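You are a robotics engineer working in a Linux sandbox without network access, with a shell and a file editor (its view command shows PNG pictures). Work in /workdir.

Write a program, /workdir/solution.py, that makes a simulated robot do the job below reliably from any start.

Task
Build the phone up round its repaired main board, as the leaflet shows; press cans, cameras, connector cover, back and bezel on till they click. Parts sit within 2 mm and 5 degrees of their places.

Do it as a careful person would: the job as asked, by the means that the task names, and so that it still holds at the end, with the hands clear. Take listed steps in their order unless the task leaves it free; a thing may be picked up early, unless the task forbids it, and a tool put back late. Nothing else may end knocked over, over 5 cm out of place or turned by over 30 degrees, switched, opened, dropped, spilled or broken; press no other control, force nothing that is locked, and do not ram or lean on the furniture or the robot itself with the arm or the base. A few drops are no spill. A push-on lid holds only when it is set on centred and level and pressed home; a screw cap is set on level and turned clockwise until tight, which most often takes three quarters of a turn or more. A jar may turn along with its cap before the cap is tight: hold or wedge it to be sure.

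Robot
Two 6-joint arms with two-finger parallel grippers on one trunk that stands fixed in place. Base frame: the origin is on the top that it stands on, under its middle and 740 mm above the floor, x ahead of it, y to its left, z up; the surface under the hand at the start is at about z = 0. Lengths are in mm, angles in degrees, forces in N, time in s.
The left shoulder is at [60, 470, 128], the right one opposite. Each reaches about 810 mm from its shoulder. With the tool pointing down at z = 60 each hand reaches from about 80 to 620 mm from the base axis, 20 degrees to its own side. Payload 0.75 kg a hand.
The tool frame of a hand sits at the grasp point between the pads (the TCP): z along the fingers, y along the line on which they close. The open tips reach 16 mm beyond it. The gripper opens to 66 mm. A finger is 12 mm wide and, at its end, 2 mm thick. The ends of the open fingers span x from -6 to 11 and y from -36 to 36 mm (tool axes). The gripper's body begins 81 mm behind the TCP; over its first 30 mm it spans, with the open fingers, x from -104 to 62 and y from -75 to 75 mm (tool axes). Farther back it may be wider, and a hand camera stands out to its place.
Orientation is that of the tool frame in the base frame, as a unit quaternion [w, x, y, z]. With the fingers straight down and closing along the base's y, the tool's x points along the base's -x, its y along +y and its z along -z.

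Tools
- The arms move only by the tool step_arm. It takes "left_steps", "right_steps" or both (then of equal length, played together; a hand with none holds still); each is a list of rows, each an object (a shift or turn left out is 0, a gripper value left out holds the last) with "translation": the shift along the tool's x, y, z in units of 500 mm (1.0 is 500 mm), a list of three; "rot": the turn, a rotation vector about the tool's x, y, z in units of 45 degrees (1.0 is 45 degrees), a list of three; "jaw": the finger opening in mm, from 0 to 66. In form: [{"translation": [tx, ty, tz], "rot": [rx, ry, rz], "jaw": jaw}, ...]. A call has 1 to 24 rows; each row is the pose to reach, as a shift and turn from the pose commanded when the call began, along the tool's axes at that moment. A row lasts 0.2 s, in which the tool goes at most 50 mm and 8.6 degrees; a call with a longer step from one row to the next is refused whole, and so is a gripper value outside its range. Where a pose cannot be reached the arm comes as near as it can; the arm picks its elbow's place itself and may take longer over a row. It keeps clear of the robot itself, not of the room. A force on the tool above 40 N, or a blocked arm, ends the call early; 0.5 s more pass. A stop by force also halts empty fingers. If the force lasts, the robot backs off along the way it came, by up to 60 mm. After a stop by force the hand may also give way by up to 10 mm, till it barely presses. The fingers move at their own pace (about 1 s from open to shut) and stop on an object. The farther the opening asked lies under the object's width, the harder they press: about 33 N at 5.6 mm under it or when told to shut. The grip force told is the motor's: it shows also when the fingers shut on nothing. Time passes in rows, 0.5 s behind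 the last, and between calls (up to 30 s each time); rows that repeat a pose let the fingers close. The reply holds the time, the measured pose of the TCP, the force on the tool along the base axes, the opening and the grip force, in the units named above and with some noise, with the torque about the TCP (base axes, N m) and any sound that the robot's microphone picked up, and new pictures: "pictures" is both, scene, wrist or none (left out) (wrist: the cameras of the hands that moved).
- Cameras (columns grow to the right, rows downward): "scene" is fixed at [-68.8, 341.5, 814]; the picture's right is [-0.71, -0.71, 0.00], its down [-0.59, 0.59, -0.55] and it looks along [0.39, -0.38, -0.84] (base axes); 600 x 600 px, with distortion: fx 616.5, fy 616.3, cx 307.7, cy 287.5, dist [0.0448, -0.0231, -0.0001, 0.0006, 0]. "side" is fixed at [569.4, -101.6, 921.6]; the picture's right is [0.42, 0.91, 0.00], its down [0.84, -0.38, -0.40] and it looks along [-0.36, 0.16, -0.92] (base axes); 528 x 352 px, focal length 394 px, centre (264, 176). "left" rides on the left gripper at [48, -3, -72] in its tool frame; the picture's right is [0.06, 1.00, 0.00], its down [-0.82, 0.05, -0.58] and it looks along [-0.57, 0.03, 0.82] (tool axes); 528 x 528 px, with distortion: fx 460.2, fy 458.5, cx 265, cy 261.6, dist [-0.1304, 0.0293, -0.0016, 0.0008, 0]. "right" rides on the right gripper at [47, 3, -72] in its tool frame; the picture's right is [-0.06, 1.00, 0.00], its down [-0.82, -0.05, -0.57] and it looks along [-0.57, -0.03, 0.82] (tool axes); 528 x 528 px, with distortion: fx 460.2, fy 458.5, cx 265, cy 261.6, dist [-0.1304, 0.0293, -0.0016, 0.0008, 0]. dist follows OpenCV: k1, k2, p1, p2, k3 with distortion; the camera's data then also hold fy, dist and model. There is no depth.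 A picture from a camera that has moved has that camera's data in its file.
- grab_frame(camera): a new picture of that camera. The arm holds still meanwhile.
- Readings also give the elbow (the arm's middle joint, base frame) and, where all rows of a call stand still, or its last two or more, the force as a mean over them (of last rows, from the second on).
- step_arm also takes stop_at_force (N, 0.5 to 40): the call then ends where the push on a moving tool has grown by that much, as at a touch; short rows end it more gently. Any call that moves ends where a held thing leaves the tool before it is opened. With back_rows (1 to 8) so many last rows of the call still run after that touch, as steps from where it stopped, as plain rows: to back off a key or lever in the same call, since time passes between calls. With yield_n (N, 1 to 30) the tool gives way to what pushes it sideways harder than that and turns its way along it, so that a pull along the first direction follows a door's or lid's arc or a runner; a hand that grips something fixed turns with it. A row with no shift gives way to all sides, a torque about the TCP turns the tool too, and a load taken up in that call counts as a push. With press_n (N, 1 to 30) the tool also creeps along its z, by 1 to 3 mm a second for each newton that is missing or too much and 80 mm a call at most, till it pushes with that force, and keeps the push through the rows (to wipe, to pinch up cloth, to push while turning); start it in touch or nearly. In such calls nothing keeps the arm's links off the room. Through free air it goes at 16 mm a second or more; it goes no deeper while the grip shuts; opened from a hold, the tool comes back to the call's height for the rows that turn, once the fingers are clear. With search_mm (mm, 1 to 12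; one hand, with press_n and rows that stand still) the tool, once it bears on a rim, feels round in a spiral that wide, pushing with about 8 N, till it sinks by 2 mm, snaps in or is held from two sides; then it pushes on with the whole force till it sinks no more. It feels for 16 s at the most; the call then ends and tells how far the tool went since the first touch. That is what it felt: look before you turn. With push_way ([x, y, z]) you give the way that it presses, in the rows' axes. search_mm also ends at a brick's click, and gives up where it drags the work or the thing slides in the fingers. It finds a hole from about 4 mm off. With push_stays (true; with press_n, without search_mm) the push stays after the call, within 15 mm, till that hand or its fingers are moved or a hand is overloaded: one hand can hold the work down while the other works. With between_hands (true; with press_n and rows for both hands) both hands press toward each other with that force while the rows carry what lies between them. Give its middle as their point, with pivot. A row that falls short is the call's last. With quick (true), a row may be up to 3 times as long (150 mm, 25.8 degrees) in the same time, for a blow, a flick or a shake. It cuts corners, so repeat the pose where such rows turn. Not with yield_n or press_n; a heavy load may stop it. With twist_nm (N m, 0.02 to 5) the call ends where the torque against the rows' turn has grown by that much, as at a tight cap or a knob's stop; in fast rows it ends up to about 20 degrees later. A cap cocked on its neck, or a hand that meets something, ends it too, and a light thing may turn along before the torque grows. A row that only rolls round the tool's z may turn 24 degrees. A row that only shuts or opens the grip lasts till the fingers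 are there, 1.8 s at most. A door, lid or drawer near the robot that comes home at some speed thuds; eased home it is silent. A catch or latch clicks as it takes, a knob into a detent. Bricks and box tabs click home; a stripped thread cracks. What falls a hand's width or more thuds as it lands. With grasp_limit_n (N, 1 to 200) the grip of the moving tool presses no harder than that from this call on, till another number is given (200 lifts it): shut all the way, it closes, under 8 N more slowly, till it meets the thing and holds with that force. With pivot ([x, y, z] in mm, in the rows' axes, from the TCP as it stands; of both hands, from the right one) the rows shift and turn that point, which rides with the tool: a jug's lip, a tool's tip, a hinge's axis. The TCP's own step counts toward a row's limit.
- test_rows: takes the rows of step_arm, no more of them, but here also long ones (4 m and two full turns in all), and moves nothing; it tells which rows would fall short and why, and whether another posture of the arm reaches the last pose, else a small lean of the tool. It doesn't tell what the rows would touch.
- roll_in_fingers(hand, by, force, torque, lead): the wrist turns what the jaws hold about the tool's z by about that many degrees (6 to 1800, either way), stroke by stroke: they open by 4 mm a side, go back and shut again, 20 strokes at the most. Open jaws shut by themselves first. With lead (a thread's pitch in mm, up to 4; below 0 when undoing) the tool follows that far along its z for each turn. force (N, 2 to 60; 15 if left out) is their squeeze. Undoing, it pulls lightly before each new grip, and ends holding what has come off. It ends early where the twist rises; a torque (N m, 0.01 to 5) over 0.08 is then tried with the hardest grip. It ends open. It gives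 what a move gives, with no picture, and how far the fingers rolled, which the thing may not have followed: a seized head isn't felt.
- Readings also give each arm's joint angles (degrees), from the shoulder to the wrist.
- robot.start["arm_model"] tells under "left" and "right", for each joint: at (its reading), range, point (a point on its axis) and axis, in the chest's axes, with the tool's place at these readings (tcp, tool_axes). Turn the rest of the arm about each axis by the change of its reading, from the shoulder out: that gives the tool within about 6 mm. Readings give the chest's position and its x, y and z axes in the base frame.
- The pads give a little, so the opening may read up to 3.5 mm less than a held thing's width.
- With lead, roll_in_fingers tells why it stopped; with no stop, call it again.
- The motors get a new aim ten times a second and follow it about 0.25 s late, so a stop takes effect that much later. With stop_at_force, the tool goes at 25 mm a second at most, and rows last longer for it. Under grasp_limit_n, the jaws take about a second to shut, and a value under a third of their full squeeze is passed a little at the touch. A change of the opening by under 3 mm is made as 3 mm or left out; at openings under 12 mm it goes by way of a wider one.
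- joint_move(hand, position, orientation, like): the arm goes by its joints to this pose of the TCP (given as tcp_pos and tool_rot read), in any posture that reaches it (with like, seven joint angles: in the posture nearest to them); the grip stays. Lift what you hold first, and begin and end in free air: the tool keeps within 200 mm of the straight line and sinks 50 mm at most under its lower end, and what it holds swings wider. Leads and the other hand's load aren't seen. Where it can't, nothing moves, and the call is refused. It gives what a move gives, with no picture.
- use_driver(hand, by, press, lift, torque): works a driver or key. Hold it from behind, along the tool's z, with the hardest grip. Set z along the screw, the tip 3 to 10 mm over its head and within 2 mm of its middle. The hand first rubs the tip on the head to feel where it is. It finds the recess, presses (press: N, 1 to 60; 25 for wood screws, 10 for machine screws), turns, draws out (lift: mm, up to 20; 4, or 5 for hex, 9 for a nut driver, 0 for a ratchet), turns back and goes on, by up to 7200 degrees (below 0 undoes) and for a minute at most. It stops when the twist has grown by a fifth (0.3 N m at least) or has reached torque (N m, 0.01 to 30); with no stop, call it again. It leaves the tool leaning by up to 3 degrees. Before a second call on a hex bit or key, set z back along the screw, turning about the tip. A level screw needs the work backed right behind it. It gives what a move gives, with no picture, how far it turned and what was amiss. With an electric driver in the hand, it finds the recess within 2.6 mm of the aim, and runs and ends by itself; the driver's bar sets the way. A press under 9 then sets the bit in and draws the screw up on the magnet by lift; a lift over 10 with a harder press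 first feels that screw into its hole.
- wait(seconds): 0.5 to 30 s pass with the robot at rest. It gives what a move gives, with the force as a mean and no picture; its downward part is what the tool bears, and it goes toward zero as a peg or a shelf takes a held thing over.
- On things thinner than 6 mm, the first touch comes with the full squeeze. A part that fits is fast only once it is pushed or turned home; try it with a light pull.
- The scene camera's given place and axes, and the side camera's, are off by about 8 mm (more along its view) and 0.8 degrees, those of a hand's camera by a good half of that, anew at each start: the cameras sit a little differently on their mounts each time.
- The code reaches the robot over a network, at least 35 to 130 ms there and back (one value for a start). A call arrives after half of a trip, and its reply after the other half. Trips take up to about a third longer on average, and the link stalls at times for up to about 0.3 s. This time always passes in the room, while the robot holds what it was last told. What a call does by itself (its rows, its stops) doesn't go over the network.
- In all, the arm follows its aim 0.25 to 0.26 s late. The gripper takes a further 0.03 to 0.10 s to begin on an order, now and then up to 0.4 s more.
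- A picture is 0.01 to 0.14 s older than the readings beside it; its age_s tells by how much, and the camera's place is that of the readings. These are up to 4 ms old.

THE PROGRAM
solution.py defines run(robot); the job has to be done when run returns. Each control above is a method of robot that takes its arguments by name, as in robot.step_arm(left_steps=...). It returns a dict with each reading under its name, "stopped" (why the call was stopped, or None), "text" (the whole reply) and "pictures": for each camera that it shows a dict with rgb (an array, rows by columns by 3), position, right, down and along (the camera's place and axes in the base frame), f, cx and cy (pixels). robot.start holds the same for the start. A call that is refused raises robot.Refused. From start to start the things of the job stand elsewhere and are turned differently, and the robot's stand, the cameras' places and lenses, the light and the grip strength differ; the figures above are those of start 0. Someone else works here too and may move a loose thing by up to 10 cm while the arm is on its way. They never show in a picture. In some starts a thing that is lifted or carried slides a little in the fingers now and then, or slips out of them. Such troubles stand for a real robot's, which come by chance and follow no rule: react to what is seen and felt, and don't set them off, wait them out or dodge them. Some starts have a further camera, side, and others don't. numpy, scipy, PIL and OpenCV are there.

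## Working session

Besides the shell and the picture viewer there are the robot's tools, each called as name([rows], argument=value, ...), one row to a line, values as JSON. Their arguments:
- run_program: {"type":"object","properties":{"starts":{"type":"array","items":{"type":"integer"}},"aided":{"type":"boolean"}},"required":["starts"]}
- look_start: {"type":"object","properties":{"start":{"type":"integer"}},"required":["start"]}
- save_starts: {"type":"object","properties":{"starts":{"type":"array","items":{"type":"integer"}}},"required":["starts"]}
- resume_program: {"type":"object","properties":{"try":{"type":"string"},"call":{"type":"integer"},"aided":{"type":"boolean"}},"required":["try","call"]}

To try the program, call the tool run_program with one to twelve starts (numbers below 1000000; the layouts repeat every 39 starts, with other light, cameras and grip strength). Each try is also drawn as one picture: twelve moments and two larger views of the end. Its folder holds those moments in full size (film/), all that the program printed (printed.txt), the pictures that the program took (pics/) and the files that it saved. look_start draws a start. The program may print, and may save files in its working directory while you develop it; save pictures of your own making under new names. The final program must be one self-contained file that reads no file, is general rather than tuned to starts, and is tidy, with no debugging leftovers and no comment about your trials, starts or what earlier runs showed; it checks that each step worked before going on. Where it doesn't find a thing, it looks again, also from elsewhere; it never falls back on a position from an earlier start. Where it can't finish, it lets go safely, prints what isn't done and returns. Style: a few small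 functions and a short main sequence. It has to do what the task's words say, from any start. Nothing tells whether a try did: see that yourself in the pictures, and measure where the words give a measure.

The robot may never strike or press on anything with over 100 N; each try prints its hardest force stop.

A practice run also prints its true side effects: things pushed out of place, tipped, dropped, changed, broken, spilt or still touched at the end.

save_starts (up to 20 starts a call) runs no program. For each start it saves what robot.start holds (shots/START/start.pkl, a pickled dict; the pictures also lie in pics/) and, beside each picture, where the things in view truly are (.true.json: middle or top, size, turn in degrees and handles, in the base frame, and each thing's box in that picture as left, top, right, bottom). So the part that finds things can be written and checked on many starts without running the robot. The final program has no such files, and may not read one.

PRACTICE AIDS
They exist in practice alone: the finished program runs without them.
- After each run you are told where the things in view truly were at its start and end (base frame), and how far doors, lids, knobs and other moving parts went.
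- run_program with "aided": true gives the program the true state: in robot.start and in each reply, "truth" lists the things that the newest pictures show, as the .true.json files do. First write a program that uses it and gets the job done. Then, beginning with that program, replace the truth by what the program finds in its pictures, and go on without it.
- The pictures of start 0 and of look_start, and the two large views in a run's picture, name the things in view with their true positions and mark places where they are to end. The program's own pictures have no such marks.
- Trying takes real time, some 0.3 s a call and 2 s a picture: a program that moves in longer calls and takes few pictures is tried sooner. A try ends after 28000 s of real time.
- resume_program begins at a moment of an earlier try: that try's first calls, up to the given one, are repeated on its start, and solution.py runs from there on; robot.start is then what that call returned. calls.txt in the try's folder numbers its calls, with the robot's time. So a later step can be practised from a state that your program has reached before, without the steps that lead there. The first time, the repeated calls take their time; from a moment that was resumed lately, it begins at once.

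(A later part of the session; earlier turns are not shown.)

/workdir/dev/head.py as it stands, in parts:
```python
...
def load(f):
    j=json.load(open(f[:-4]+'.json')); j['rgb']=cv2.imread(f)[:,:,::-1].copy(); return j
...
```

```bash
cd /workdir; ls; ls src dev runs; wc -l src/*.py
```

```text
dev
pics
runs
shots
solution.py
src
start0
dev:
Ts.pkl
an.py
ba.py
ba_finger.py
ba_frame.py
ba_mats.py
cam.py
data.py
e1.py
e2.py
e3.py
e4.py
e5.py
e6.py
e7.py
e8.py
errs.pkl
errs.py
finger.pkl
frame.pkl
frame_poses.pkl
frame_poses2.pkl
frame_poses3.pkl
head.py
kin.py
lib0.py
log.py
m.png
mat_poses.pkl
mats.pkl
mats2.pkl
mont.py
t.py
t2.py
truths.py
vision_old.py

runs:
003_start1
004_start0
005_start1
006_start1
007_start1
008_start1
009_start1
009_start2
010_start1
011_start1
011_start10
011_start18
011_start5
012_start1
012_start10
012_start18
013_start1
014_start3
015_start1

src:
00_head.py
10_geom.py
30_vision.py
35_models.py
40_kin.py
50_arm.py
   14 src/00_head.py
   99 src/10_geom.py
  208 src/30_vision.py
   72 src/35_models.py
   40 src/40_kin.py
  100 src/50_arm.py
  533 total
```

```bash
cd /workdir; cat src/00_head.py src/10_geom.py src/30_vision.py
```

```text
"""Builds the phone up part by part, with the hand cameras guiding every pick and every placing."""
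from dataclasses import dataclass

import cv2
import numpy as np
from numpy.linalg import inv, norm, solve
from scipy.linalg import block_diag
from scipy.spatial.transform import Rotation


class Trouble(Exception):
    """A step did not work."""


# ---------------------------------------------------------------- geometry (mm, degrees)


def turn(axis, degrees):
    return cv2.Rodrigues(np.radians(degrees) * np.eye(3)["xyz".index(axis)])[0]


def pose(xyz=(0, 0, 0), rot=np.eye(3)):
    T = np.eye(4)
    T[:3, :3], T[:3, 3] = rot, xyz
    return T


def flat(x=0, y=0, z=0, yaw=0):
    return pose((x, y, z), turn("z", yaw))


def twist(v):
    """The pose of a shift and a rotation vector."""
    return pose(v[:3], cv2.Rodrigues(np.radians(v[3:]))[0])


def untwist(T):
    return np.r_[T[:3, 3], Rotation.from_matrix(T[:3, :3]).as_rotvec(degrees=True)]


def adjoint(T):
    """Turns a small twist of frame T into the same twist in T's parent."""
    A = block_diag(T[:3, :3], T[:3, :3])
    A[:3, 3:] = np.radians(np.cross(T[:3, 3], T[:3, :3].T).T)
    return A


def carry(T, points):
    return np.asarray(points) @ T[:3, :3].T + T[:3, 3]


def unit(v):
    return v / (norm(v, axis=-1, keepdims=True) + 1e-9)


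def yaw_of(T):
    return np.degrees(np.arctan2(T[1, 0], T[0, 0]))


def tilt_of(T):
    return np.degrees(np.arccos(min(T[2, 2], 1)))


class World:
    """A tree of frames, with a Kalman filter over the errors of all their poses."""

    def __init__(self):
        self.parent, self.nominal, self.error, self.slot = {}, {}, {}, {}
        self.cov = np.zeros((0, 0))

    def put(self, name, parent, T, spread):
        if name not in self.slot:
            self.slot[name] = slice(len(self.cov), len(self.cov) + 6)
            self.cov = np.pad(self.cov, (0, 6))
        self.parent[name], self.nominal[name], self.error[name] = parent, T, np.eye(4)
        self.cov[self.slot[name]] = self.cov[:, self.slot[name]] = 0
        self.loosen(name, spread)

    def loosen(self, name, spread):
        self.cov[self.slot[name], self.slot[name]] += np.diag(np.square(spread))

    def chain(self, name):
        """Each frame from the root down to this one, with its pose in the base frame."""
        if name is None:
            return [(None, np.eye(4))]
        above = self.chain(self.parent[name])
        return above + [(name, above[-1][1] @ self.nominal[name] @ self.error[name])]

    def at(self, name, within=None):
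        return inv(self.chain(within)[-1][1]) @ self.chain(name)[-1][1]

    def lever(self, name, within):
        """How the errors of all frames twist one frame as seen from another."""
        H, back = np.zeros((6, len(self.cov))), inv(self.at(name))
        for end, sign in (name, 1), (within, -1):
            for frame, T in self.chain(end)[1:]:
                H[:, self.slot[frame]] += sign * adjoint(back @ T)
        return H

    def doubt(self, name, within):
        H = self.lever(name, within)
        return H @ self.cov @ H.T + 1e-6 * np.eye(6)

    def correct(self, name, within, move, information):
        """Take in a measurement; move is the best twist of the frame, given it and the prior."""
        H, prior = self.lever(name, within), self.doubt(name, within)
        gain = self.cov @ H.T @ inv(prior)
        self.cov -= gain @ (prior - inv(inv(prior) + information)) @ gain.T
        self.cov = (self.cov + self.cov.T) / 2
        for frame, slot in self.slot.items():
            self.error[frame] = self.error[frame] @ twist(gain[slot] @ move)


# ---------------------------------------------------------------- seeing

EDGE_NOISE = 1.2


def outline(x, y, w, h, r, spacing):
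    """Points round a rounded rectangle, and the outward normals there."""
    points, normals = [], []
    for k, (u, v) in enumerate([(1, 1), (-1, 1), (-1, -1), (1, -1)]):
        corner = np.array([u * (w / 2 - r), v * (h / 2 - r)])
        n = int(np.ceil(r * 1.57 / spacing))
        a = np.pi / 2 * (k + (np.arange(n) + .5) / max(n, 1))
        arc = np.c_[np.cos(a), np.sin(a)]
        out = np.array([(0, 1), (-1, 0), (0, -1), (1, 0)][k])
        length = (h if k % 2 else w) - 2 * r
        n = int(round(length / spacing))
        along = np.outer((np.arange(n) + .5) / max(n, 1) * length, (-out[1], out[0]))
        points += [corner + r * arc, corner + r * out + along]
        normals += [arc, np.tile(out, (n, 1))]
    return np.vstack(points) + (x, y), np.vstack(normals)


class Body:
    """A rigid thing as a height map of rounded rectangles, each painted over the ones before."""
    CELL = .1

    def __init__(self, bottom, shapes):
        self.bottom, self.shapes = bottom, shapes
        self.tops = np.array([-np.inf] + [s[5] for s in shapes])
        self.colours = np.array([(0, 0, 0)] + [s[6] for s in shapes], float)
        self.half = np.max([np.abs(s[:2]) + np.array(s[2:4]) / 2 for s in shapes], 0) + 1
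        self.map = np.zeros((2 * self.half / self.CELL).astype(int)[::-1], np.uint8)
        for k, shape in enumerate(shapes, 1):
            rim = (outline(*shape[:5], self.CELL)[0] + self.half) / self.CELL
            cv2.fillConvexPoly(self.map, rim.astype(np.int32), k)
        self.levels = np.unique(np.r_[self.tops[1:], np.arange(bottom, self.tops.max(), .3)])[::-1]
        self.points, self.tangents = map(np.vstack, zip(*map(self.edges, range(len(shapes)))))

    def at(self, xy):
        cell = ((xy + self.half) / self.CELL).astype(int)
        return self.map[cell[..., 1].clip(0, len(self.map) - 1), cell[..., 0].clip(0, self.map.shape[1] - 1)]

    def edges(self, k):
        """Points on the upper and lower edges of one shape, with the edges' directions."""
        shape = self.shapes[k]
        xy, out = outline(*shape[:5], np.clip(max(shape[2:4]) / 40, .7, 3))
        inner, outer = self.at(xy - .2 * out), self.at(xy + .2 * out)
        high = np.maximum(self.tops[inner], self.tops[outer])
        low = np.minimum(self.tops[inner], self.tops[outer]).clip(self.bottom)
        own = (inner == k + 1) & (outer <= k)
        step = own & (high - low > .3)
        tangent = np.c_[-out[:, 1], out[:, 0], 0 * high]
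        return np.r_[np.c_[xy, high][own], np.c_[xy, low][step]], np.r_[tangent[own], tangent[step]]

    def cast(self, T, rays):
        """Depth and colour where the camera's rays meet this body, whose pose in the camera is T."""
        eye, rays = inv(T)[:3, 3], rays @ T[:3, :3]
        depth, colour = np.full(len(rays), np.inf), np.zeros((len(rays), 3))
        t = (self.levels - eye[2]) / np.minimum(rays[:, 2:], -1e-3)
        ends = eye[:2] + t[:, [0, -1], None] * rays[:, None, :2]
        near = np.flatnonzero(((ends.min(1) < self.half) & (ends.max(1) > -self.half)).all(1) & (t[:, 0] > 0))
        shape = self.at(eye[:2] + t[near, :, None] * rays[near, None, :2])
        inside = self.tops[shape] >= self.levels
        hit = np.flatnonzero(inside.any(1))
        level = inside[hit].argmax(1)
        shape = shape[hit, level]
        shade = np.where(self.tops[shape] > self.levels[level], .8, 1)
        depth[near[hit]], colour[near[hit]] = t[near[hit], level], self.colours[shape] * shade[:, None]
        return depth, colour


class View:
    """One picture. A scene is a list of bodies, each with its pose in the camera."""

    def __init__(self, picture):
        self.rgb = cv2.GaussianBlur(picture["rgb"].astype(np.float32), (0, 0), .7)
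        self.f = np.array([picture["f"], picture.get("fy", picture["f"])])
        self.centre = np.array([picture["cx"], picture["cy"]])
        self.dist = picture.get("dist", np.zeros(5))
        axes = np.array([picture["right"], picture["down"], picture["along"]]).T
        self.given = pose(picture["position"], Rotation.from_matrix(axes).as_matrix())
        self.clear = np.zeros(self.rgb.shape[:2], np.uint8)
        self.clear[4:-4, 4:-4] = 1

    def pixels(self, points):
        k1, k2, p1, p2, k3 = self.dist
        x, y = np.moveaxis(points[..., :2] / np.maximum(points[..., 2:], 1e-3), -1, 0).clip(-1.2, 1.2)
        r = x * x + y * y
        radial = 1 + r * (k1 + r * (k2 + r * k3))
        return np.stack([x * radial + 2 * p1 * x * y + p2 * (r + 2 * x * x),
                         y * radial + 2 * p2 * x * y + p1 * (r + 2 * y * y)], -1) * self.f + self.centre

    def sample(self, uv, blur=0):
        image = cv2.GaussianBlur(self.rgb, (0, 0), blur) if blur else self.rgb
        return cv2.remap(image, uv.astype(np.float32), None, cv2.INTER_LINEAR)

    def shows(self, uv):
        return self.clear[uv[..., 1].clip(0, len(self.clear) - 1).astype(int),
                          uv[..., 0].clip(0, self.clear.shape[1] - 1).astype(int)] > 0

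    def edges(self, bodies):
        """For each named body its edge points that should show, their sideways steps and changes of colour."""
        owner = np.concatenate([np.full(len(body.points), k) for k, (body, _) in enumerate(bodies.values())])
        points = np.vstack([carry(T, body.points) for body, T in bodies.values()])
        tangents = np.vstack([body.tangents @ T[:3, :3].T for body, T in bodies.values()])
        shown = self.shows(self.pixels(points))
        owner, points, aside = owner[shown], points[shown], self.aside(points[shown], tangents[shown])
        rays = np.r_[points + 1.3 * aside, points - 1.3 * aside] / np.tile(points[:, 2:], (2, 1))
        depth, colour = np.full(len(rays), np.inf), np.tile(np.array(TABLE, float), (len(rays), 1))
        for body, T in bodies.values():
            d, c = body.cast(T, rays)
            colour[d < depth], depth = c[d < depth], np.minimum(d, depth)
        ahead, behind = colour.reshape(2, -1, 3)
        contrast = norm(unit(ahead) - unit(behind), axis=1) + np.abs(np.log(ahead.sum(1) / behind.sum(1)))
        good = (norm(ahead - behind, axis=1) > 22) & (contrast > .25)
        good &= np.abs(depth.reshape(2, -1).min(0) - points[:, 2]) < 1 + points[:, 2] / 150
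        return {name: Edges(self, T, *(x[good & (owner == k)] for x in (points, aside, ahead - behind)))
                for k, (name, (_, T)) in enumerate(bodies.items())}

    def aside(self, points, tangents):
        """A step of one pixel across each edge."""
        return unit(np.cross(points, tangents)) * points[:, 2:] / self.f[0]


class Edges:
    """Edge points of one thing, in its own frame, to be matched to a picture."""

    def __init__(self, view, T, points, aside, change):
        self.view, self.change = view, change
        self.points, self.aside = carry(inv(T), points), aside @ T[:3, :3]

    def project(self, T):
        """Places and normals in the picture, and how a twist of pose T shifts each edge along its normal."""
        def pixels(P):
            return self.view.pixels(carry(P, self.points))
        uv = pixels(T)
        normals = unit(self.view.pixels(carry(T, self.points + self.aside)) - uv)
        return uv, normals, np.stack([((pixels(T @ twist(e / 100)) - uv) * normals).sum(1) * 100
                                      for e in np.eye(6)], 1)

    def offsets(self, uv, normals, reach):
        """How far along its normal each edge truly lies, and a weight for that."""
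        line = uv[:, None] + np.arange(-reach - 1, reach + 1.1, .5)[:, None] * normals[:, None]
        value = (self.view.sample(line) * unit(self.change)[:, None]).sum(2)
        slope = (value[:, 2:] - value[:, :-2]) * self.view.shows(line[:, 1:-1])
        steps = np.arange(-reach, reach + .1, .5)
        before, middle, after = slope[:, :-2], slope[:, 1:-1], slope[:, 2:]
        peaks = np.where((middle > before) & (middle >= after) & (before * after != 0), middle, 0)
        best = (np.sqrt(peaks.clip(0)) * np.exp(-(steps / reach) ** 2 / 2)).argmax(1)
        a, b, c, peak = (x[np.arange(len(uv)), best] for x in (before, middle, after, peaks))
        fine = .25 * (a - c) / np.minimum(a - 2 * b + c, -1e-6)
        return steps[best] + fine.clip(-.3, .3), ((peak - 2) / 6).clip(0, 1)

    def scores(self, T, moves, blur):
        """For each twist of pose T, how well the colours on both sides of the edges match."""
        some = np.linspace(0, len(self.points) - 1, min(len(self.points), 150)).astype(int)
        points, aside, change = self.points[some], self.aside[some] * blur, self.change[some]
        turned = T[:3, :3] @ Rotation.from_rotvec(moves[:, 3:], degrees=True).as_matrix()
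        uv = self.view.pixels(np.float32(np.r_[points + aside, points - aside]) @ np.float32(turned).mT
                              + np.float32(carry(T, moves[:, None, :3])))
        ahead, behind = np.split(self.view.sample(uv, blur / 2), 2, axis=1)
        along = ((ahead - behind) * unit(change)).sum(2)
        across = norm(ahead - behind - along[..., None] * unit(change), axis=2)
        seen = np.logical_and(*np.split(self.view.shows(uv), 2, axis=1))
        return (np.tanh(2 * (along - across * (along > 0)) / norm(change, axis=1).clip(40)) * seen).mean(1)

    def search(self, T, doubt):
        """Coarse to fine, the twists of pose T that are worth refining."""
        random, J = np.random.default_rng(0), self.project(T)[2]
        scatter = np.sqrt(((J @ doubt) * J).sum(1).mean())
        if scatter < 1.2:
            return []

        def draw(cov, count):
            return random.normal(size=(count, 6)) @ np.linalg.cholesky(cov).T
        blur = np.clip(scatter / 3, 1.5, 7)
        moves = 1.3 * draw(doubt, int(np.clip(30 * scatter ** 2, 200, 3000)))
        for _ in range(2 if scatter < 4 else 5):
            odds = self.scores(T, moves, blur) - .002 * ((moves @ inv(doubt)) * moves).sum(1)
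            best = moves[np.argsort(-odds)[:16]]
            near = inv(inv(doubt) + 6 * J.T @ J / len(J) / blur ** 2)
            moves, blur = np.r_[best, np.repeat(best, 20, 0) + draw(near, 320)], max(1.5, blur * .7)
        return best[[0, 3, 9]]

    def align(self, T, doubt, move, reaches):
        """Refine a twist of pose T by least squares. Gives it, the share of edges met, and their information."""
        prior = inv(doubt)
        for reach in reaches:
            uv, normals, J = self.project(T @ twist(move))
            (offset, weight), step = self.offsets(uv, normals, reach), np.zeros(6)
            noise = EDGE_NOISE ** 2 * max(1, len(uv) / 150)
            for _ in range(4):
                miss = offset - J @ step
                w = weight / (1 + (4 * miss / reach) ** 2) ** 2 / noise
                information = J.T @ (J * w[:, None])
                step = solve(information + prior, J.T @ (w * offset) - prior @ move)
            move = move + step
        met = (weight > .1) * np.exp(-(miss / 1.2) ** 2)
        return move, met.sum() / max(self.view.shows(uv).sum(), .6 * len(uv)), information

    def fit(self, T, doubt):
        if len(self.points) < 12:
            return np.zeros(6), np.nan, np.zeros((6, 6))
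        fits = [self.align(T, doubt, move, (4, 3, 2)) for move in (np.zeros(6), *self.search(T, doubt))]
        best = max(fits, key=lambda fit: fit[1] - .002 * fit[0] @ solve(doubt, fit[0]))
        return self.align(T, doubt, best[0], (2, 2))
```

```bash
cd /workdir; cat src/35_models.py src/40_kin.py src/50_arm.py
```

```text
# ---------------------------------------------------------------- the kit (mm; y runs to the phone's top)

TABLE, MAT, PINK, WHITE = (90, 115, 95), (200, 195, 180), (185, 112, 122), (232, 230, 222)
STEEL, SHINY, TIN, FLOOR = (140, 140, 142), (185, 183, 178), (140, 140, 135), (92, 96, 100)
DARK, BLACK, GREY, LENS = (42, 42, 42), (22, 22, 22), (80, 80, 82), (30, 35, 65)
BLUE, NAVY, TEAL, CYAN = (45, 60, 175), (35, 58, 90), (40, 80, 88), (50, 138, 143)
GOLD, ORANGE, RED, GREEN = (190, 140, 40), (205, 125, 40), (200, 45, 50), (45, 95, 58)
BOTH = (-1, 1)


def box(w, h, top, colour, x=0, y=0, r=0):
    return x, y, w, h, r, top, colour


def disc(d, top, colour, x=0, y=0):
    return x, y, d, d, d / 2, top, colour


JIG = Body(0, [
    box(111.7, 195.7, 8, STEEL, r=8), box(51, 128, 22, BLACK),
    *[disc(7.2, 9.8, SHINY, 46 * u, 86 * v) for u in BOTH for v in BOTH],
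    *[box(7, 13.5, 24.7, BLUE, 36.2 * u, y, .8) for u in BOTH for y in (62, -12)],
    *[box(35.5, 9.2, 26.2, BLUE, 0, 79.2 * v, .8) for v in BOTH]])
FRAME = Body(22.5, [
    box(63.5, 147.3, 31.4, TEAL, r=5.4), box(57.5, 141.3, 25.1, FLOOR, r=3.3),
    *[box(21.8, 9, 27.3, DARK, 18 * u, 66.2) for u in BOTH], box(57.5, 1.5, 27.3, DARK, y=61.9),
    *[box(57.5, 1.5, top, DARK, y=y) for y, top in ((20.8, 30.3), (-33.7, 30.2), (-50.5, 27.3))],
    *[box(1.4, 54.5, 30.3, DARK, 28.2 * u, -6.45) for u in BOTH], box(1.5, 20, 27.3, DARK, -5.25, -60.7),
    disc(14.3, 26.4, DARK, -17, -42.1), disc(10.5, 25.1, FLOOR, -17, -42.1),
    box(22.6, 15.3, 27.7, SHINY, 16.3, -42.2)])
SHAPES = {
    "main board": [
        box(56.7, 38, 1.5, NAVY, r=2), box(7.1, 11.2, 4.7, GREY, 21.5, 12.5, .5),
        box(15, 15, 1.9, SHINY, -19, 8.9), box(13.2, 13.2, 1.6, NAVY, -19, 8.9),
        box(12.5, 12.5, 1.9, SHINY, -19, -8.1), box(10.7, 10.7, 1.6, NAVY, -19, -8.1),
        box(6.4, 2.2, 1.8, GOLD, -19, 8.9), box(5.1, 2.2, 1.8, GOLD, -19, -8.1),
        box(17.9, 20, 2.1, SHINY, 1, 5), box(15.6, 17.6, 2, DARK, 1, 5),
        box(9.9, 11.9, 2.1, SHINY, 20, -4), box(7.6, 9.6, 2, DARK, 20, -4),
        box(17.8, 4.9, 2.1, GOLD, 1, -13.5), box(15.6, 2.6, 2, DARK, 1, -13.5)],
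    "large can": [box(19.9, 21.4, 2.4, TIN), *[disc(1, 2.4, DARK, 5 * u, 6 * v) for u in BOTH for v in BOTH]],
    "small can": [box(11.8, 13.3, 2.4, TIN), disc(1, 2.4, DARK)],
    "large camera": [box(12.4, 12.4, 3.6, DARK), box(12.4, 12.4, 3.8, TIN), disc(9.4, 4.1, DARK)],
    "small camera": [box(10, 10, 3.3, DARK), box(9.8, 9.8, 3.5, GOLD), disc(7.5, 3.9, DARK)],
    "connector cover": [box(20, 6.9, 2.2, ORANGE)],
    "coin motor": [disc(9.9, 3.5, TIN), disc(7.1, 3.6, RED)],
    "earpiece": [box(12.7, 6.8, 3.8, SHINY), box(9.5, 3.5, 3.9, DARK)],
    "charging board": [box(32.5, 18.7, .9, GREEN, r=2.2), box(8.5, 6.8, 3.5, SHINY, -11, -5.2, 1),
                       box(11.1, 4, 1.2, DARK, 7, 4.1)],
    "loudspeaker": [box(21.9, 18.5, 4.7, DARK, r=2.8), box(15.1, 11.2, 4.9, TIN), box(11, 7, 5, GREY)],
    "battery": [box(53, 51.5, 4.1, WHITE, r=1.5), box(52.7, 7.7, 4.1, GOLD, y=21.6)],
    "coil plate": [box(53.7, 51.8, .7, DARK, r=1), disc(43.6, .9, ORANGE), disc(19.7, .9, DARK)],
    "SIM carrier": [box(23.2, 13, 1.4, TIN, -1, r=2), box(12.4, 9, 1.5, WHITE, -1), box(7.9, 6.3, 1.5, GOLD, -1.6),
                    box(2.4, 14.9, 2.2, TEAL, 11.3)],
    "back": [box(60.3, 144.4, 1, CYAN, r=5), disc(8.8, 1, DARK, -19, 50.3), disc(7, 1, DARK, -19, 33.3)],
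    "bezel": [box(16.8, 32.9, 2.1, BLACK, r=2.6), disc(12.2, 2.4, TIN, y=8.5), disc(9.7, 2.4, LENS, y=8.5),
              disc(9, 2.4, TIN, y=-8.5), disc(6.5, 2.4, LENS, y=-8.5)]}
# Per hand: the width of its mat, and for each part its place on the mat and the size of its rest.
RESTS = {
    "left": (169.9, {
        "main board": (-35, -85, 41, 18), "earpiece": (48, 35, 7.8, 15.8), "coin motor": (45, -85, 15.9, 6.8),
        "loudspeaker": (-40, 90, 27.9, 9.9), "charging board": (30, 90, 39.9, 9.9),
        "large can": (-45, -20, 27.9, 10.8), "small can": (0, -20, 19.8, 7.9),
        "connector cover": (48, -20, 8.8, 15.8), "large camera": (-45, 35, 17.8, 7.8),
        "small camera": (0, 35, 15.8, 6.8)}),
    "right": (189.9, {
        "back": (45, -30, 30, 100), "battery": (-50, -80, 31, 31), "coil plate": (-50, 0, 31, 31),
        "SIM carrier": (-62, 85, 14.8, 21.8), "bezel": (10, 90, 8.9, 39.8)})}
REST_TOP = 13
MATS = {side: Body(0, [box(width, 249.9, 5, MAT, r=6.3),
                       *[box(w, h, REST_TOP, PINK, x, y, .5) for x, y, w, h in rests.values()]])
        for side, (width, rests) in RESTS.items()}
BODIES = {name: Body(0, shapes) for name, shapes in SHAPES.items()}


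# ---------------------------------------------------------------- the arms

UPPER_ARM, FOREARM, HAND, CRANK = 305.9, 300, 199.8, 11.3
WIDE = 66.
SIGN = {"left": -1, "right": 1}
FLANGE = turn("y", 90)
DOWN = turn("y", 180)
LOWEST, HIGHEST = np.array([-170, -60, 21, -170, 8, -170]), np.array([170, 68, 165, 170, 123, 170])
BAND = np.array([.17, .95, .4, .2, .3, .27])  # how far each joint's friction lets it trail its aim
SAG = np.array([0, .4, -.1, 0, .4, 0])
OFFSETS = [(.2, .2, 1.2), (.2, .7, .2), (.2, 1.5, .2), (3, .2, .2), (.2, 2.5, .2), (.2, .2, 3)]


def links(side, q):
    s = SIGN[side]
    return [pose((60, -470 * s, 128), turn("z", s * q[0])), pose(rot=turn("y", q[1] + CRANK - 90)),
            pose((UPPER_ARM, 0, 0), turn("y", q[2] - CRANK)), pose((FOREARM, 0, 0), turn("x", s * q[3])),
            pose(rot=turn("y", q[4])), pose((HAND, 0, 0), turn("x", s * q[5]) @ FLANGE)]


def forward(side, q):
    return np.linalg.multi_dot(links(side, q))


def backward(side, T):
    """The joint angles for a pose of the tool."""
    s = SIGN[side]
    wrist = carry(T, (0, 0, -HAND)) - (60, -470 * s, 128)
    span = min(norm(wrist), UPPER_ARM + FOREARM - .01)
    heading, bend, up = np.degrees([
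        np.arctan2(wrist[1], wrist[0]),
        np.arccos((span ** 2 - UPPER_ARM ** 2 - FOREARM ** 2) / (2 * UPPER_ARM * FOREARM)),
        np.arcsin(unit(wrist)[2]) + np.arccos((UPPER_ARM ** 2 + span ** 2 - FOREARM ** 2) / (2 * UPPER_ARM * span))])
    hand = (turn("z", heading) @ turn("y", bend - up)).T @ T[:3, :3] @ FLANGE.T
    a, b, c = Rotation.from_matrix(hand).as_euler("XYX", degrees=True)
    return np.array([s * heading, 90 - CRANK - up, bend + CRANK, s * a, b, s * c])


# A finger's outline near its tip, from the middle of the tip's edge: far side, tip, near side.
FINGER = np.array([[(-5.9, .2, -2.4), (-24.5, 5.4, -53)], [(3.4, 0, 0), (-3.4, -.1, 0)],
                   [(9.6, 12.25, -23.85), (5.3, 2.5, -1.9)]])
FINGER_HULL = np.array([(-5.6, -.6, .6), (5.5, -.6, .6), (5.5, 2.2, .6), (-30, 6, -64), (15.5, 23, -48),
                        (-30, 70, -64), (15.5, 70, -48)])
TIPS = pose((3, 0, 17.3))


class Arm:
    """Moves the fingertips to true poses, by a model of the arm that the pictures keep correcting."""

    def __init__(self, robot, world, side):
        self.robot, self.world, self.side = robot, world, side
        self.joints = [f"{side} joint {k}" for k in range(6)]
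        self.tool, self.tips, self.camera = f"{side} tool", f"{side} tips", f"{side} camera"
        world.put(side, None, np.eye(4), (2, 2, 2, .3, .3, .3))
        for joint, parent, offset in zip(self.joints, [side] + self.joints, OFFSETS):
            world.put(joint, parent, np.eye(4), (1, 1, 1, *offset))
        self.q = None
        self.take(robot.start)
        self.aim, self.jaw = self.q.copy(), min(self.opening, WIDE)
        mount = inv(forward(side, self.q)) @ View(robot.start["pictures"][side]).given
        world.put(self.camera, self.tool, mount, (3.5, 3.5, 3.5, .4, .4, .4))
        world.put(self.tips, self.tool, TIPS, (1, .3, 1.5, .1, .2, .1))

    def take(self, reply):
        """Note a reply's readings."""
        turned = Rotation.from_quat(reply[self.side + "_tool_rot"], scalar_first=True).as_matrix()
        q = backward(self.side, pose(reply[self.side + "_tcp_pos"], turned))
        moved = np.zeros(6) if self.q is None else np.abs(q - self.q)
        for joint, link, offset, way in zip(self.joints, links(self.side, q), OFFSETS, moved):
            self.world.nominal[joint] = link
            self.world.loosen(joint, np.r_[0, 0, 0, np.greater(offset, .2) * .008 * way ** .5])
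        self.world.put(self.tool, self.joints[-1], np.eye(4), (.1, .1, .1, .05, .05, .05))
        self.q, self.reply, self.opening = q, reply, reply[self.side + "_opening"]
        self.force = np.array(reply[self.side + "_force"])

    def reached(self, q):
        """Where the tips truly are at these joint readings."""
        T = self.world.at(self.side)
        for joint, link in zip(self.joints, links(self.side, q)):
            T = T @ link @ self.world.error[joint]
        return T @ self.world.at(self.tips, self.joints[-1])

    def angles(self, goal):
        """The joint readings at which the tips truly have this pose, or None if it is out of reach."""
        q = plain = backward(self.side, goal @ inv(TIPS))
        for _ in range(4):
            q = q + plain - backward(self.side, self.reached(q) @ inv(TIPS))
        good = (q > LOWEST).all() and (q < HIGHEST).all() and norm((self.reached(q) - goal)[:3, 3]) < .3
        return q if good else None

    def play(self, path, **options):
        """Aim the joints at each set of angles in turn, a row for each."""
        while len(path):
            back = inv(forward(self.side, self.aim - SAG))
            steps = [untwist(back @ forward(self.side, q - SAG)) for q in path[:20]]
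            rows = [{"translation": list(v[:3] / 500), "rot": list(v[3:] / 45), "jaw": float(self.jaw)} for v in steps]
            self.aim, path = path[:20][-1], path[20:]
            self.take(self.robot.step_arm(**{self.side + "_steps": rows}, **options))
            if self.reply["stopped"]:
                self.aim = self.q + SAG
                break

    def line(self, start, end, pace):
        """Joint angles from start to end, in rows of at most pace mm."""
        way = np.linspace(start, end, 9)
        steps = np.array([untwist(inv(forward(self.side, a)) @ forward(self.side, b)) for a, b in zip(way, way[1:])])
        rows = 8 * max(norm(steps[:, :3], axis=1).max() / pace, norm(steps[:, 3:], axis=1).max() / 7.5)
        return list(np.linspace(start, end, int(rows) + 2)[1:])

    def go(self, *goals, pace=40, **options):
        """Move the tips through these poses; they come to rest within about a millimetre of the last."""
        stops = [self.angles(goal) for goal in goals]
        if any(q is None for q in stops):
            raise Trouble(f"the {self.side} hand cannot reach there")
        path, start, end = [self.aim], self.q, stops[-1]
        for q in stops:
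            way, start = q - start, q
            path += self.line(path[-1], q + BAND * np.clip(way / .15, -1, 1), pace)
        self.play(path[1:] + [path[-1]] * 2 + [end], **options)
        if not self.reply["stopped"]:
            self.aim = end + .7 * (self.q - end) * (np.abs(way) > 1)

    def settle(self, goal, tolerance=.2, tries=14):
        """Ease the tips on to a point close by: the big joints creep when aimed just within their friction."""
        here = self.reached(self.q)[:3, 3]
        lever = np.stack([self.reached(self.q + e)[:3, 3] - here for e in np.eye(6)[:3]], 1)
        rest, level = self.aim + np.r_[solve(lever, goal - here), 0, 0, 0], np.zeros(3)
        for _ in range(tries):
            miss = goal - self.world.at(self.tips)[:3, 3]
            if norm(miss) < tolerance:
                return True
            error = solve(lever, miss) * norm(lever, axis=0)
            level = np.where(level * error > 0, np.abs(level) + .12, .65) * np.sign(error)
            level *= np.abs(error) > tolerance / 2
            self.play([rest + np.r_[level, 0, 0, 0] * BAND] * int(np.clip(2 + 8 * norm(miss), 3, 7)) + [rest])
        return False
```

View /workdir/start0/pics/000_scene.png

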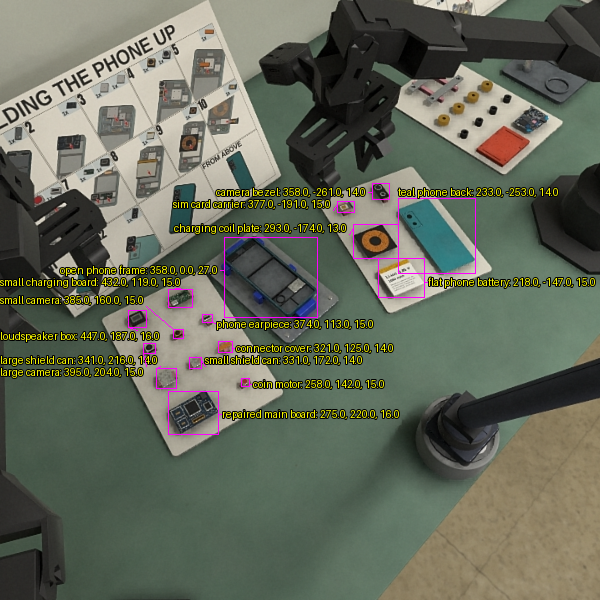

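```bash
cd /workdir; cat dev/head.py dev/log.py dev/an.py dev/truths.py dev/data.py; cat dev/e8.py; ls shots/0 shots/0/pics; python3 -c "
import json
for t in json.load(open('start0/pics/000_scene.true.json')): print(t)" 2>/dev/null | head -30
```

```text
import cv2, json, pickle, glob, time, sys
import numpy as np
from numpy.linalg import inv, norm
from scipy.spatial.transform import Rotation
np.set_printoptions(precision=2,suppress=True,linewidth=200)
EDGE_NOISE=1.5
for _f in sorted(glob.glob('/workdir/src/[1-8]*.py')): exec(compile(open(_f).read(),_f,'exec'))
def load(f):
    j=json.load(open(f[:-4]+'.json')); j['rgb']=cv2.imread(f)[:,:,::-1].copy(); return j
def overlay(view,bodies,others=(),crop=None,sc=3,reach=2.5):
    P,n,c,_=view.edges(bodies,others); uv=view.pixels(P); d,w=view.offsets(uv,n,c,reach) if len(uv) else ([],[])
    im=cv2.resize(view.raw if hasattr(view,'raw') else view.rgb,None,fx=sc,fy=sc,interpolation=cv2.INTER_CUBIC); im=np.clip(255*(im.clip(0)/255.)**0.65,0,255).astype(np.uint8)
    for p,dd,ww in zip(uv,d,w):
        q=tuple(np.round((p+.5)*sc-.5).astype(int)); col=(0,255,0) if ww>.2 and abs(dd)<.6 else (255,255,0) if ww>.2 and abs(dd)<1.2 else (255,0,0)
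        cv2.rectangle(im,q,(q[0]+(sc>2),q[1]+(sc>2)),col,-1)
    im=im[::-1,::-1]
    if crop: im=im[crop[1]*sc:crop[3]*sc,crop[0]*sc:crop[2]*sc]
    return im
def save(ims,cols=None,f='/workdir/dev/m.png'):
    cols=cols or len(ims); H=max(i.shape[0] for i in ims);W=max(i.shape[1] for i in ims); rows=(len(ims)+cols-1)//cols
    M=np.zeros((rows*H,cols*W,3),np.uint8)
    for k,i in enumerate(ims): M[k//cols*H:k//cols*H+i.shape[0],k%cols*W:k%cols*W+i.shape[1]]=i
    cv2.imwrite(f,M[:,:,::-1])


import pickle, time, os
LOG=[]
def dump(): pickle.dump(LOG, open('log.pkl','wb'))
exec(open('/workdir/dev/lib0.py').read()); exec(open('/workdir/dev/kin.py').read())
import glob
J=[0,1,3,4,5,6]
def jac(side,q):
    p,R=fk(side,q); C=[]
    for j in range(6):
        d=np.zeros(6); d[j]=0.01; p2,R2=fk(side,q+d)
        C.append(np.r_[p2-p,Rot.from_matrix(R2@R.T).as_rotvec(degrees=True)]/0.01)
    return np.array(C).T
def torque(side,r):
    q=np.array(r[side+'_joint angles'])[J]; Jm=jac(side,q)
    return Jm[:3].T@np.array(r[side+'_force'])*1e-3*57.3+Jm[3:].T@np.array(r[side+'_moment'])
def last(s): return pickle.load(open(sorted(glob.glob(f'/workdir/runs/*_start{s}'))[-1]+'/log.pkl','rb'))
import json,pickle,numpy as np
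def truth(s):
    d={}
    for c in ('scene','side','left','right'):
        try: t=json.load(open(f'/workdir/shots/{s}/pics/000_{c}.true.json'))
        except: continue
        for x in t['things']: d.setdefault(x['name'],x)
    return d
def start(s): return pickle.load(open(f'/workdir/shots/{s}/start.pkl','rb'))
sys.path.insert(0,'/workdir/dev')
from truths import truth
def dataset(tag,starts=(1,5,10,18),run='011'):
    for s in starts:
        L=pickle.load(open(f'/workdir/runs/{run}_start{s}/log.pkl','rb')); t=truth(s)
        for i,l in enumerate(L):
            pics=l['r'].get('pictures') or {}
            if l['tag']==tag and l['side'] in pics:
                if s==5 and l['side']=='left' and tag in('frame','jaw'): continue
                if tag=='frame': W=flat(*t['open phone frame']['centre'][:2],0,-90)
                elif tag=='wide': o=t['teal phone back']; W=flat(*o['centre'][:2],0,o['yaw'])@flat(-45,30)
                else: o=t['repaired main board']; W=flat(*o['centre'][:2],0,o['yaw'])@flat(35,85)
                v=View(pics[l['side']]); v.key=(s,i); v.side=l['side']; v.r={k:x for k,x in l['r'].items() if k!='pictures'}; v.W=W
                if tag!='jaw': mask_dark_fingers(v)
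                yield v,inv(v.given)@W
def wide_fit(v,T,bodies,z=20,spread=(7,7,5,3,3,2.5),count=4000):
    # pivot = where the camera looks
    C=inv(T); p=C[:3,3]+C[:3,2]*(z-C[2,3])/C[2,2]; Pv=pose(p)
    T2,sh,_=v.fit([(b,inv(Pv)@P) for b,P in bodies],T@Pv,spread,count=count)
    return T2@inv(Pv),sh,untwist(inv(T@Pv)@T2)
def run(robot):
    world=World(); side='left'
    B=Arm(robot,world,'right'); B.go(pose((250,-380,200),DOWN))
    A=Arm(robot,world,side)
    A.go(pose((300,120,130),turn('z',-60)@DOWN)); A.go(pose((300,120,70),turn('z',-60)@DOWN))
    robot.wait(seconds=25); A.play([A.aim])
    r=A.aim.copy(); e=np.eye(6); d=e[0]*.03
    def rec(tag): LOG.append(dict(tag=tag,q=A.q,p=world.at(A.tips)[:3,3],t=A.reply['clock'],F=np.array(A.reply.get('left_mean force',A.force))))
    rec('0')
    def pat(tag,f,n=6):
        for k in range(n): A.play(f(e[1]*.5*(-1)**k)); rec(tag)
    pat('dither',lambda p:[r+d,r,r+d,r,r,r])
    pat('plain',lambda p:[r+p]*3+[r]*3)
    pat('pl+dith',lambda p:[r+p]*3+[r,r+d,r,r+d,r,r+d,r,r,r])
    pat('ramp',lambda p:[r+p*x for x in (.25,.5,.75,1,1,.75,.5,.25,0,0,0)])
    pat('slow',lambda p:[r+p*x for x in np.r_[.125:1.01:.125,.875:-.01:-.125,0,0]])
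    pat('over',lambda p:[r+p]*3+[r-p*.5]+[r]*3)
    pat('spin',lambda p:[r+p]*3+[r+e[5]*1.5]+[r]*3)
    for k in range(6): A.play([r+e[1]*.5*(-1)**k]*3+[r]*3,quick=True); rec('quick')
    for k in range(6):
        for q in (r+e[1]*.5*(-1)**k,r):
            T=forward(side,q-SAG); A.take(robot.joint_move(hand=side,position=list(T[:3,3]),orientation=list(Rotation.from_matrix(T[:3,:3]).as_quat(scalar_first=True)))); rec('jm')
    print(A.reply['text'])
    dump()
shots/0:
pics
start.pkl

shots/0/pics:
000_left.json
000_left.png
000_left.true.json
000_right.json
000_right.png
000_right.true.json
000_scene.json
000_scene.png
000_scene.true.json
000_side.json
000_side.png
000_side.true.json
```

```bash
cd /workdir; cat > dev/t.py <<'E'
import cv2,numpy as np,json
ims=[]
for s in (1,2,3,7,12,19,26,32,35,38,22,29):
    im=cv2.imread(f'shots/{s}/pics/000_scene.png'); j=json.load(open(f'shots/{s}/pics/000_scene.json'))
    print(s,im.shape,np.round(j['position']),np.round(j['along'],2),j['f'])
    im=cv2.resize(im,(400,400)); cv2.putText(im,str(s),(5,25),0,.8,(0,0,255),2); ims.append(im)
cv2.imwrite('dev/m.png',np.vstack([np.hstack(ims[k:k+4]) for k in (0,4,8)]))
E
python3 dev/t.py
```

```text
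1 (600, 600, 3) [-235.  481.  576.] [ 0.59 -0.61 -0.54] 766.9
2 (600, 600, 3) [-177.  425.  820.] [ 0.43 -0.41 -0.81] 694.8
3 (600, 600, 3) [-349.  446.  584.] [ 0.68 -0.52 -0.52] 721.6
7 (600, 600, 3) [492. 489. 811.] [-0.31 -0.49 -0.82] 644.0
12 (600, 600, 3) [-49. 501. 875.] [ 0.3  -0.51 -0.8 ] 783.2
19 (600, 600, 3) [ 12. -78. 964.] [ 0.29  0.04 -0.96] 764.4
26 (600, 600, 3) [-195.  468.  657.] [ 0.55 -0.56 -0.63] 727.6
32 (600, 600, 3) [-195. -471.  948.] [ 0.35  0.53 -0.77] 799.3
35 (600, 600, 3) [-83. 440. 776.] [ 0.35 -0.52 -0.78] 677.0
38 (600, 600, 3) [ 314. -733.  636.] [-0.1   0.76 -0.64] 733.0
22 (600, 600, 3) [-332.  596.  630.] [ 0.58 -0.59 -0.55] 798.4
29 (600, 600, 3) [476. 714. 456.] [-0.32 -0.84 -0.44] 634.6
```

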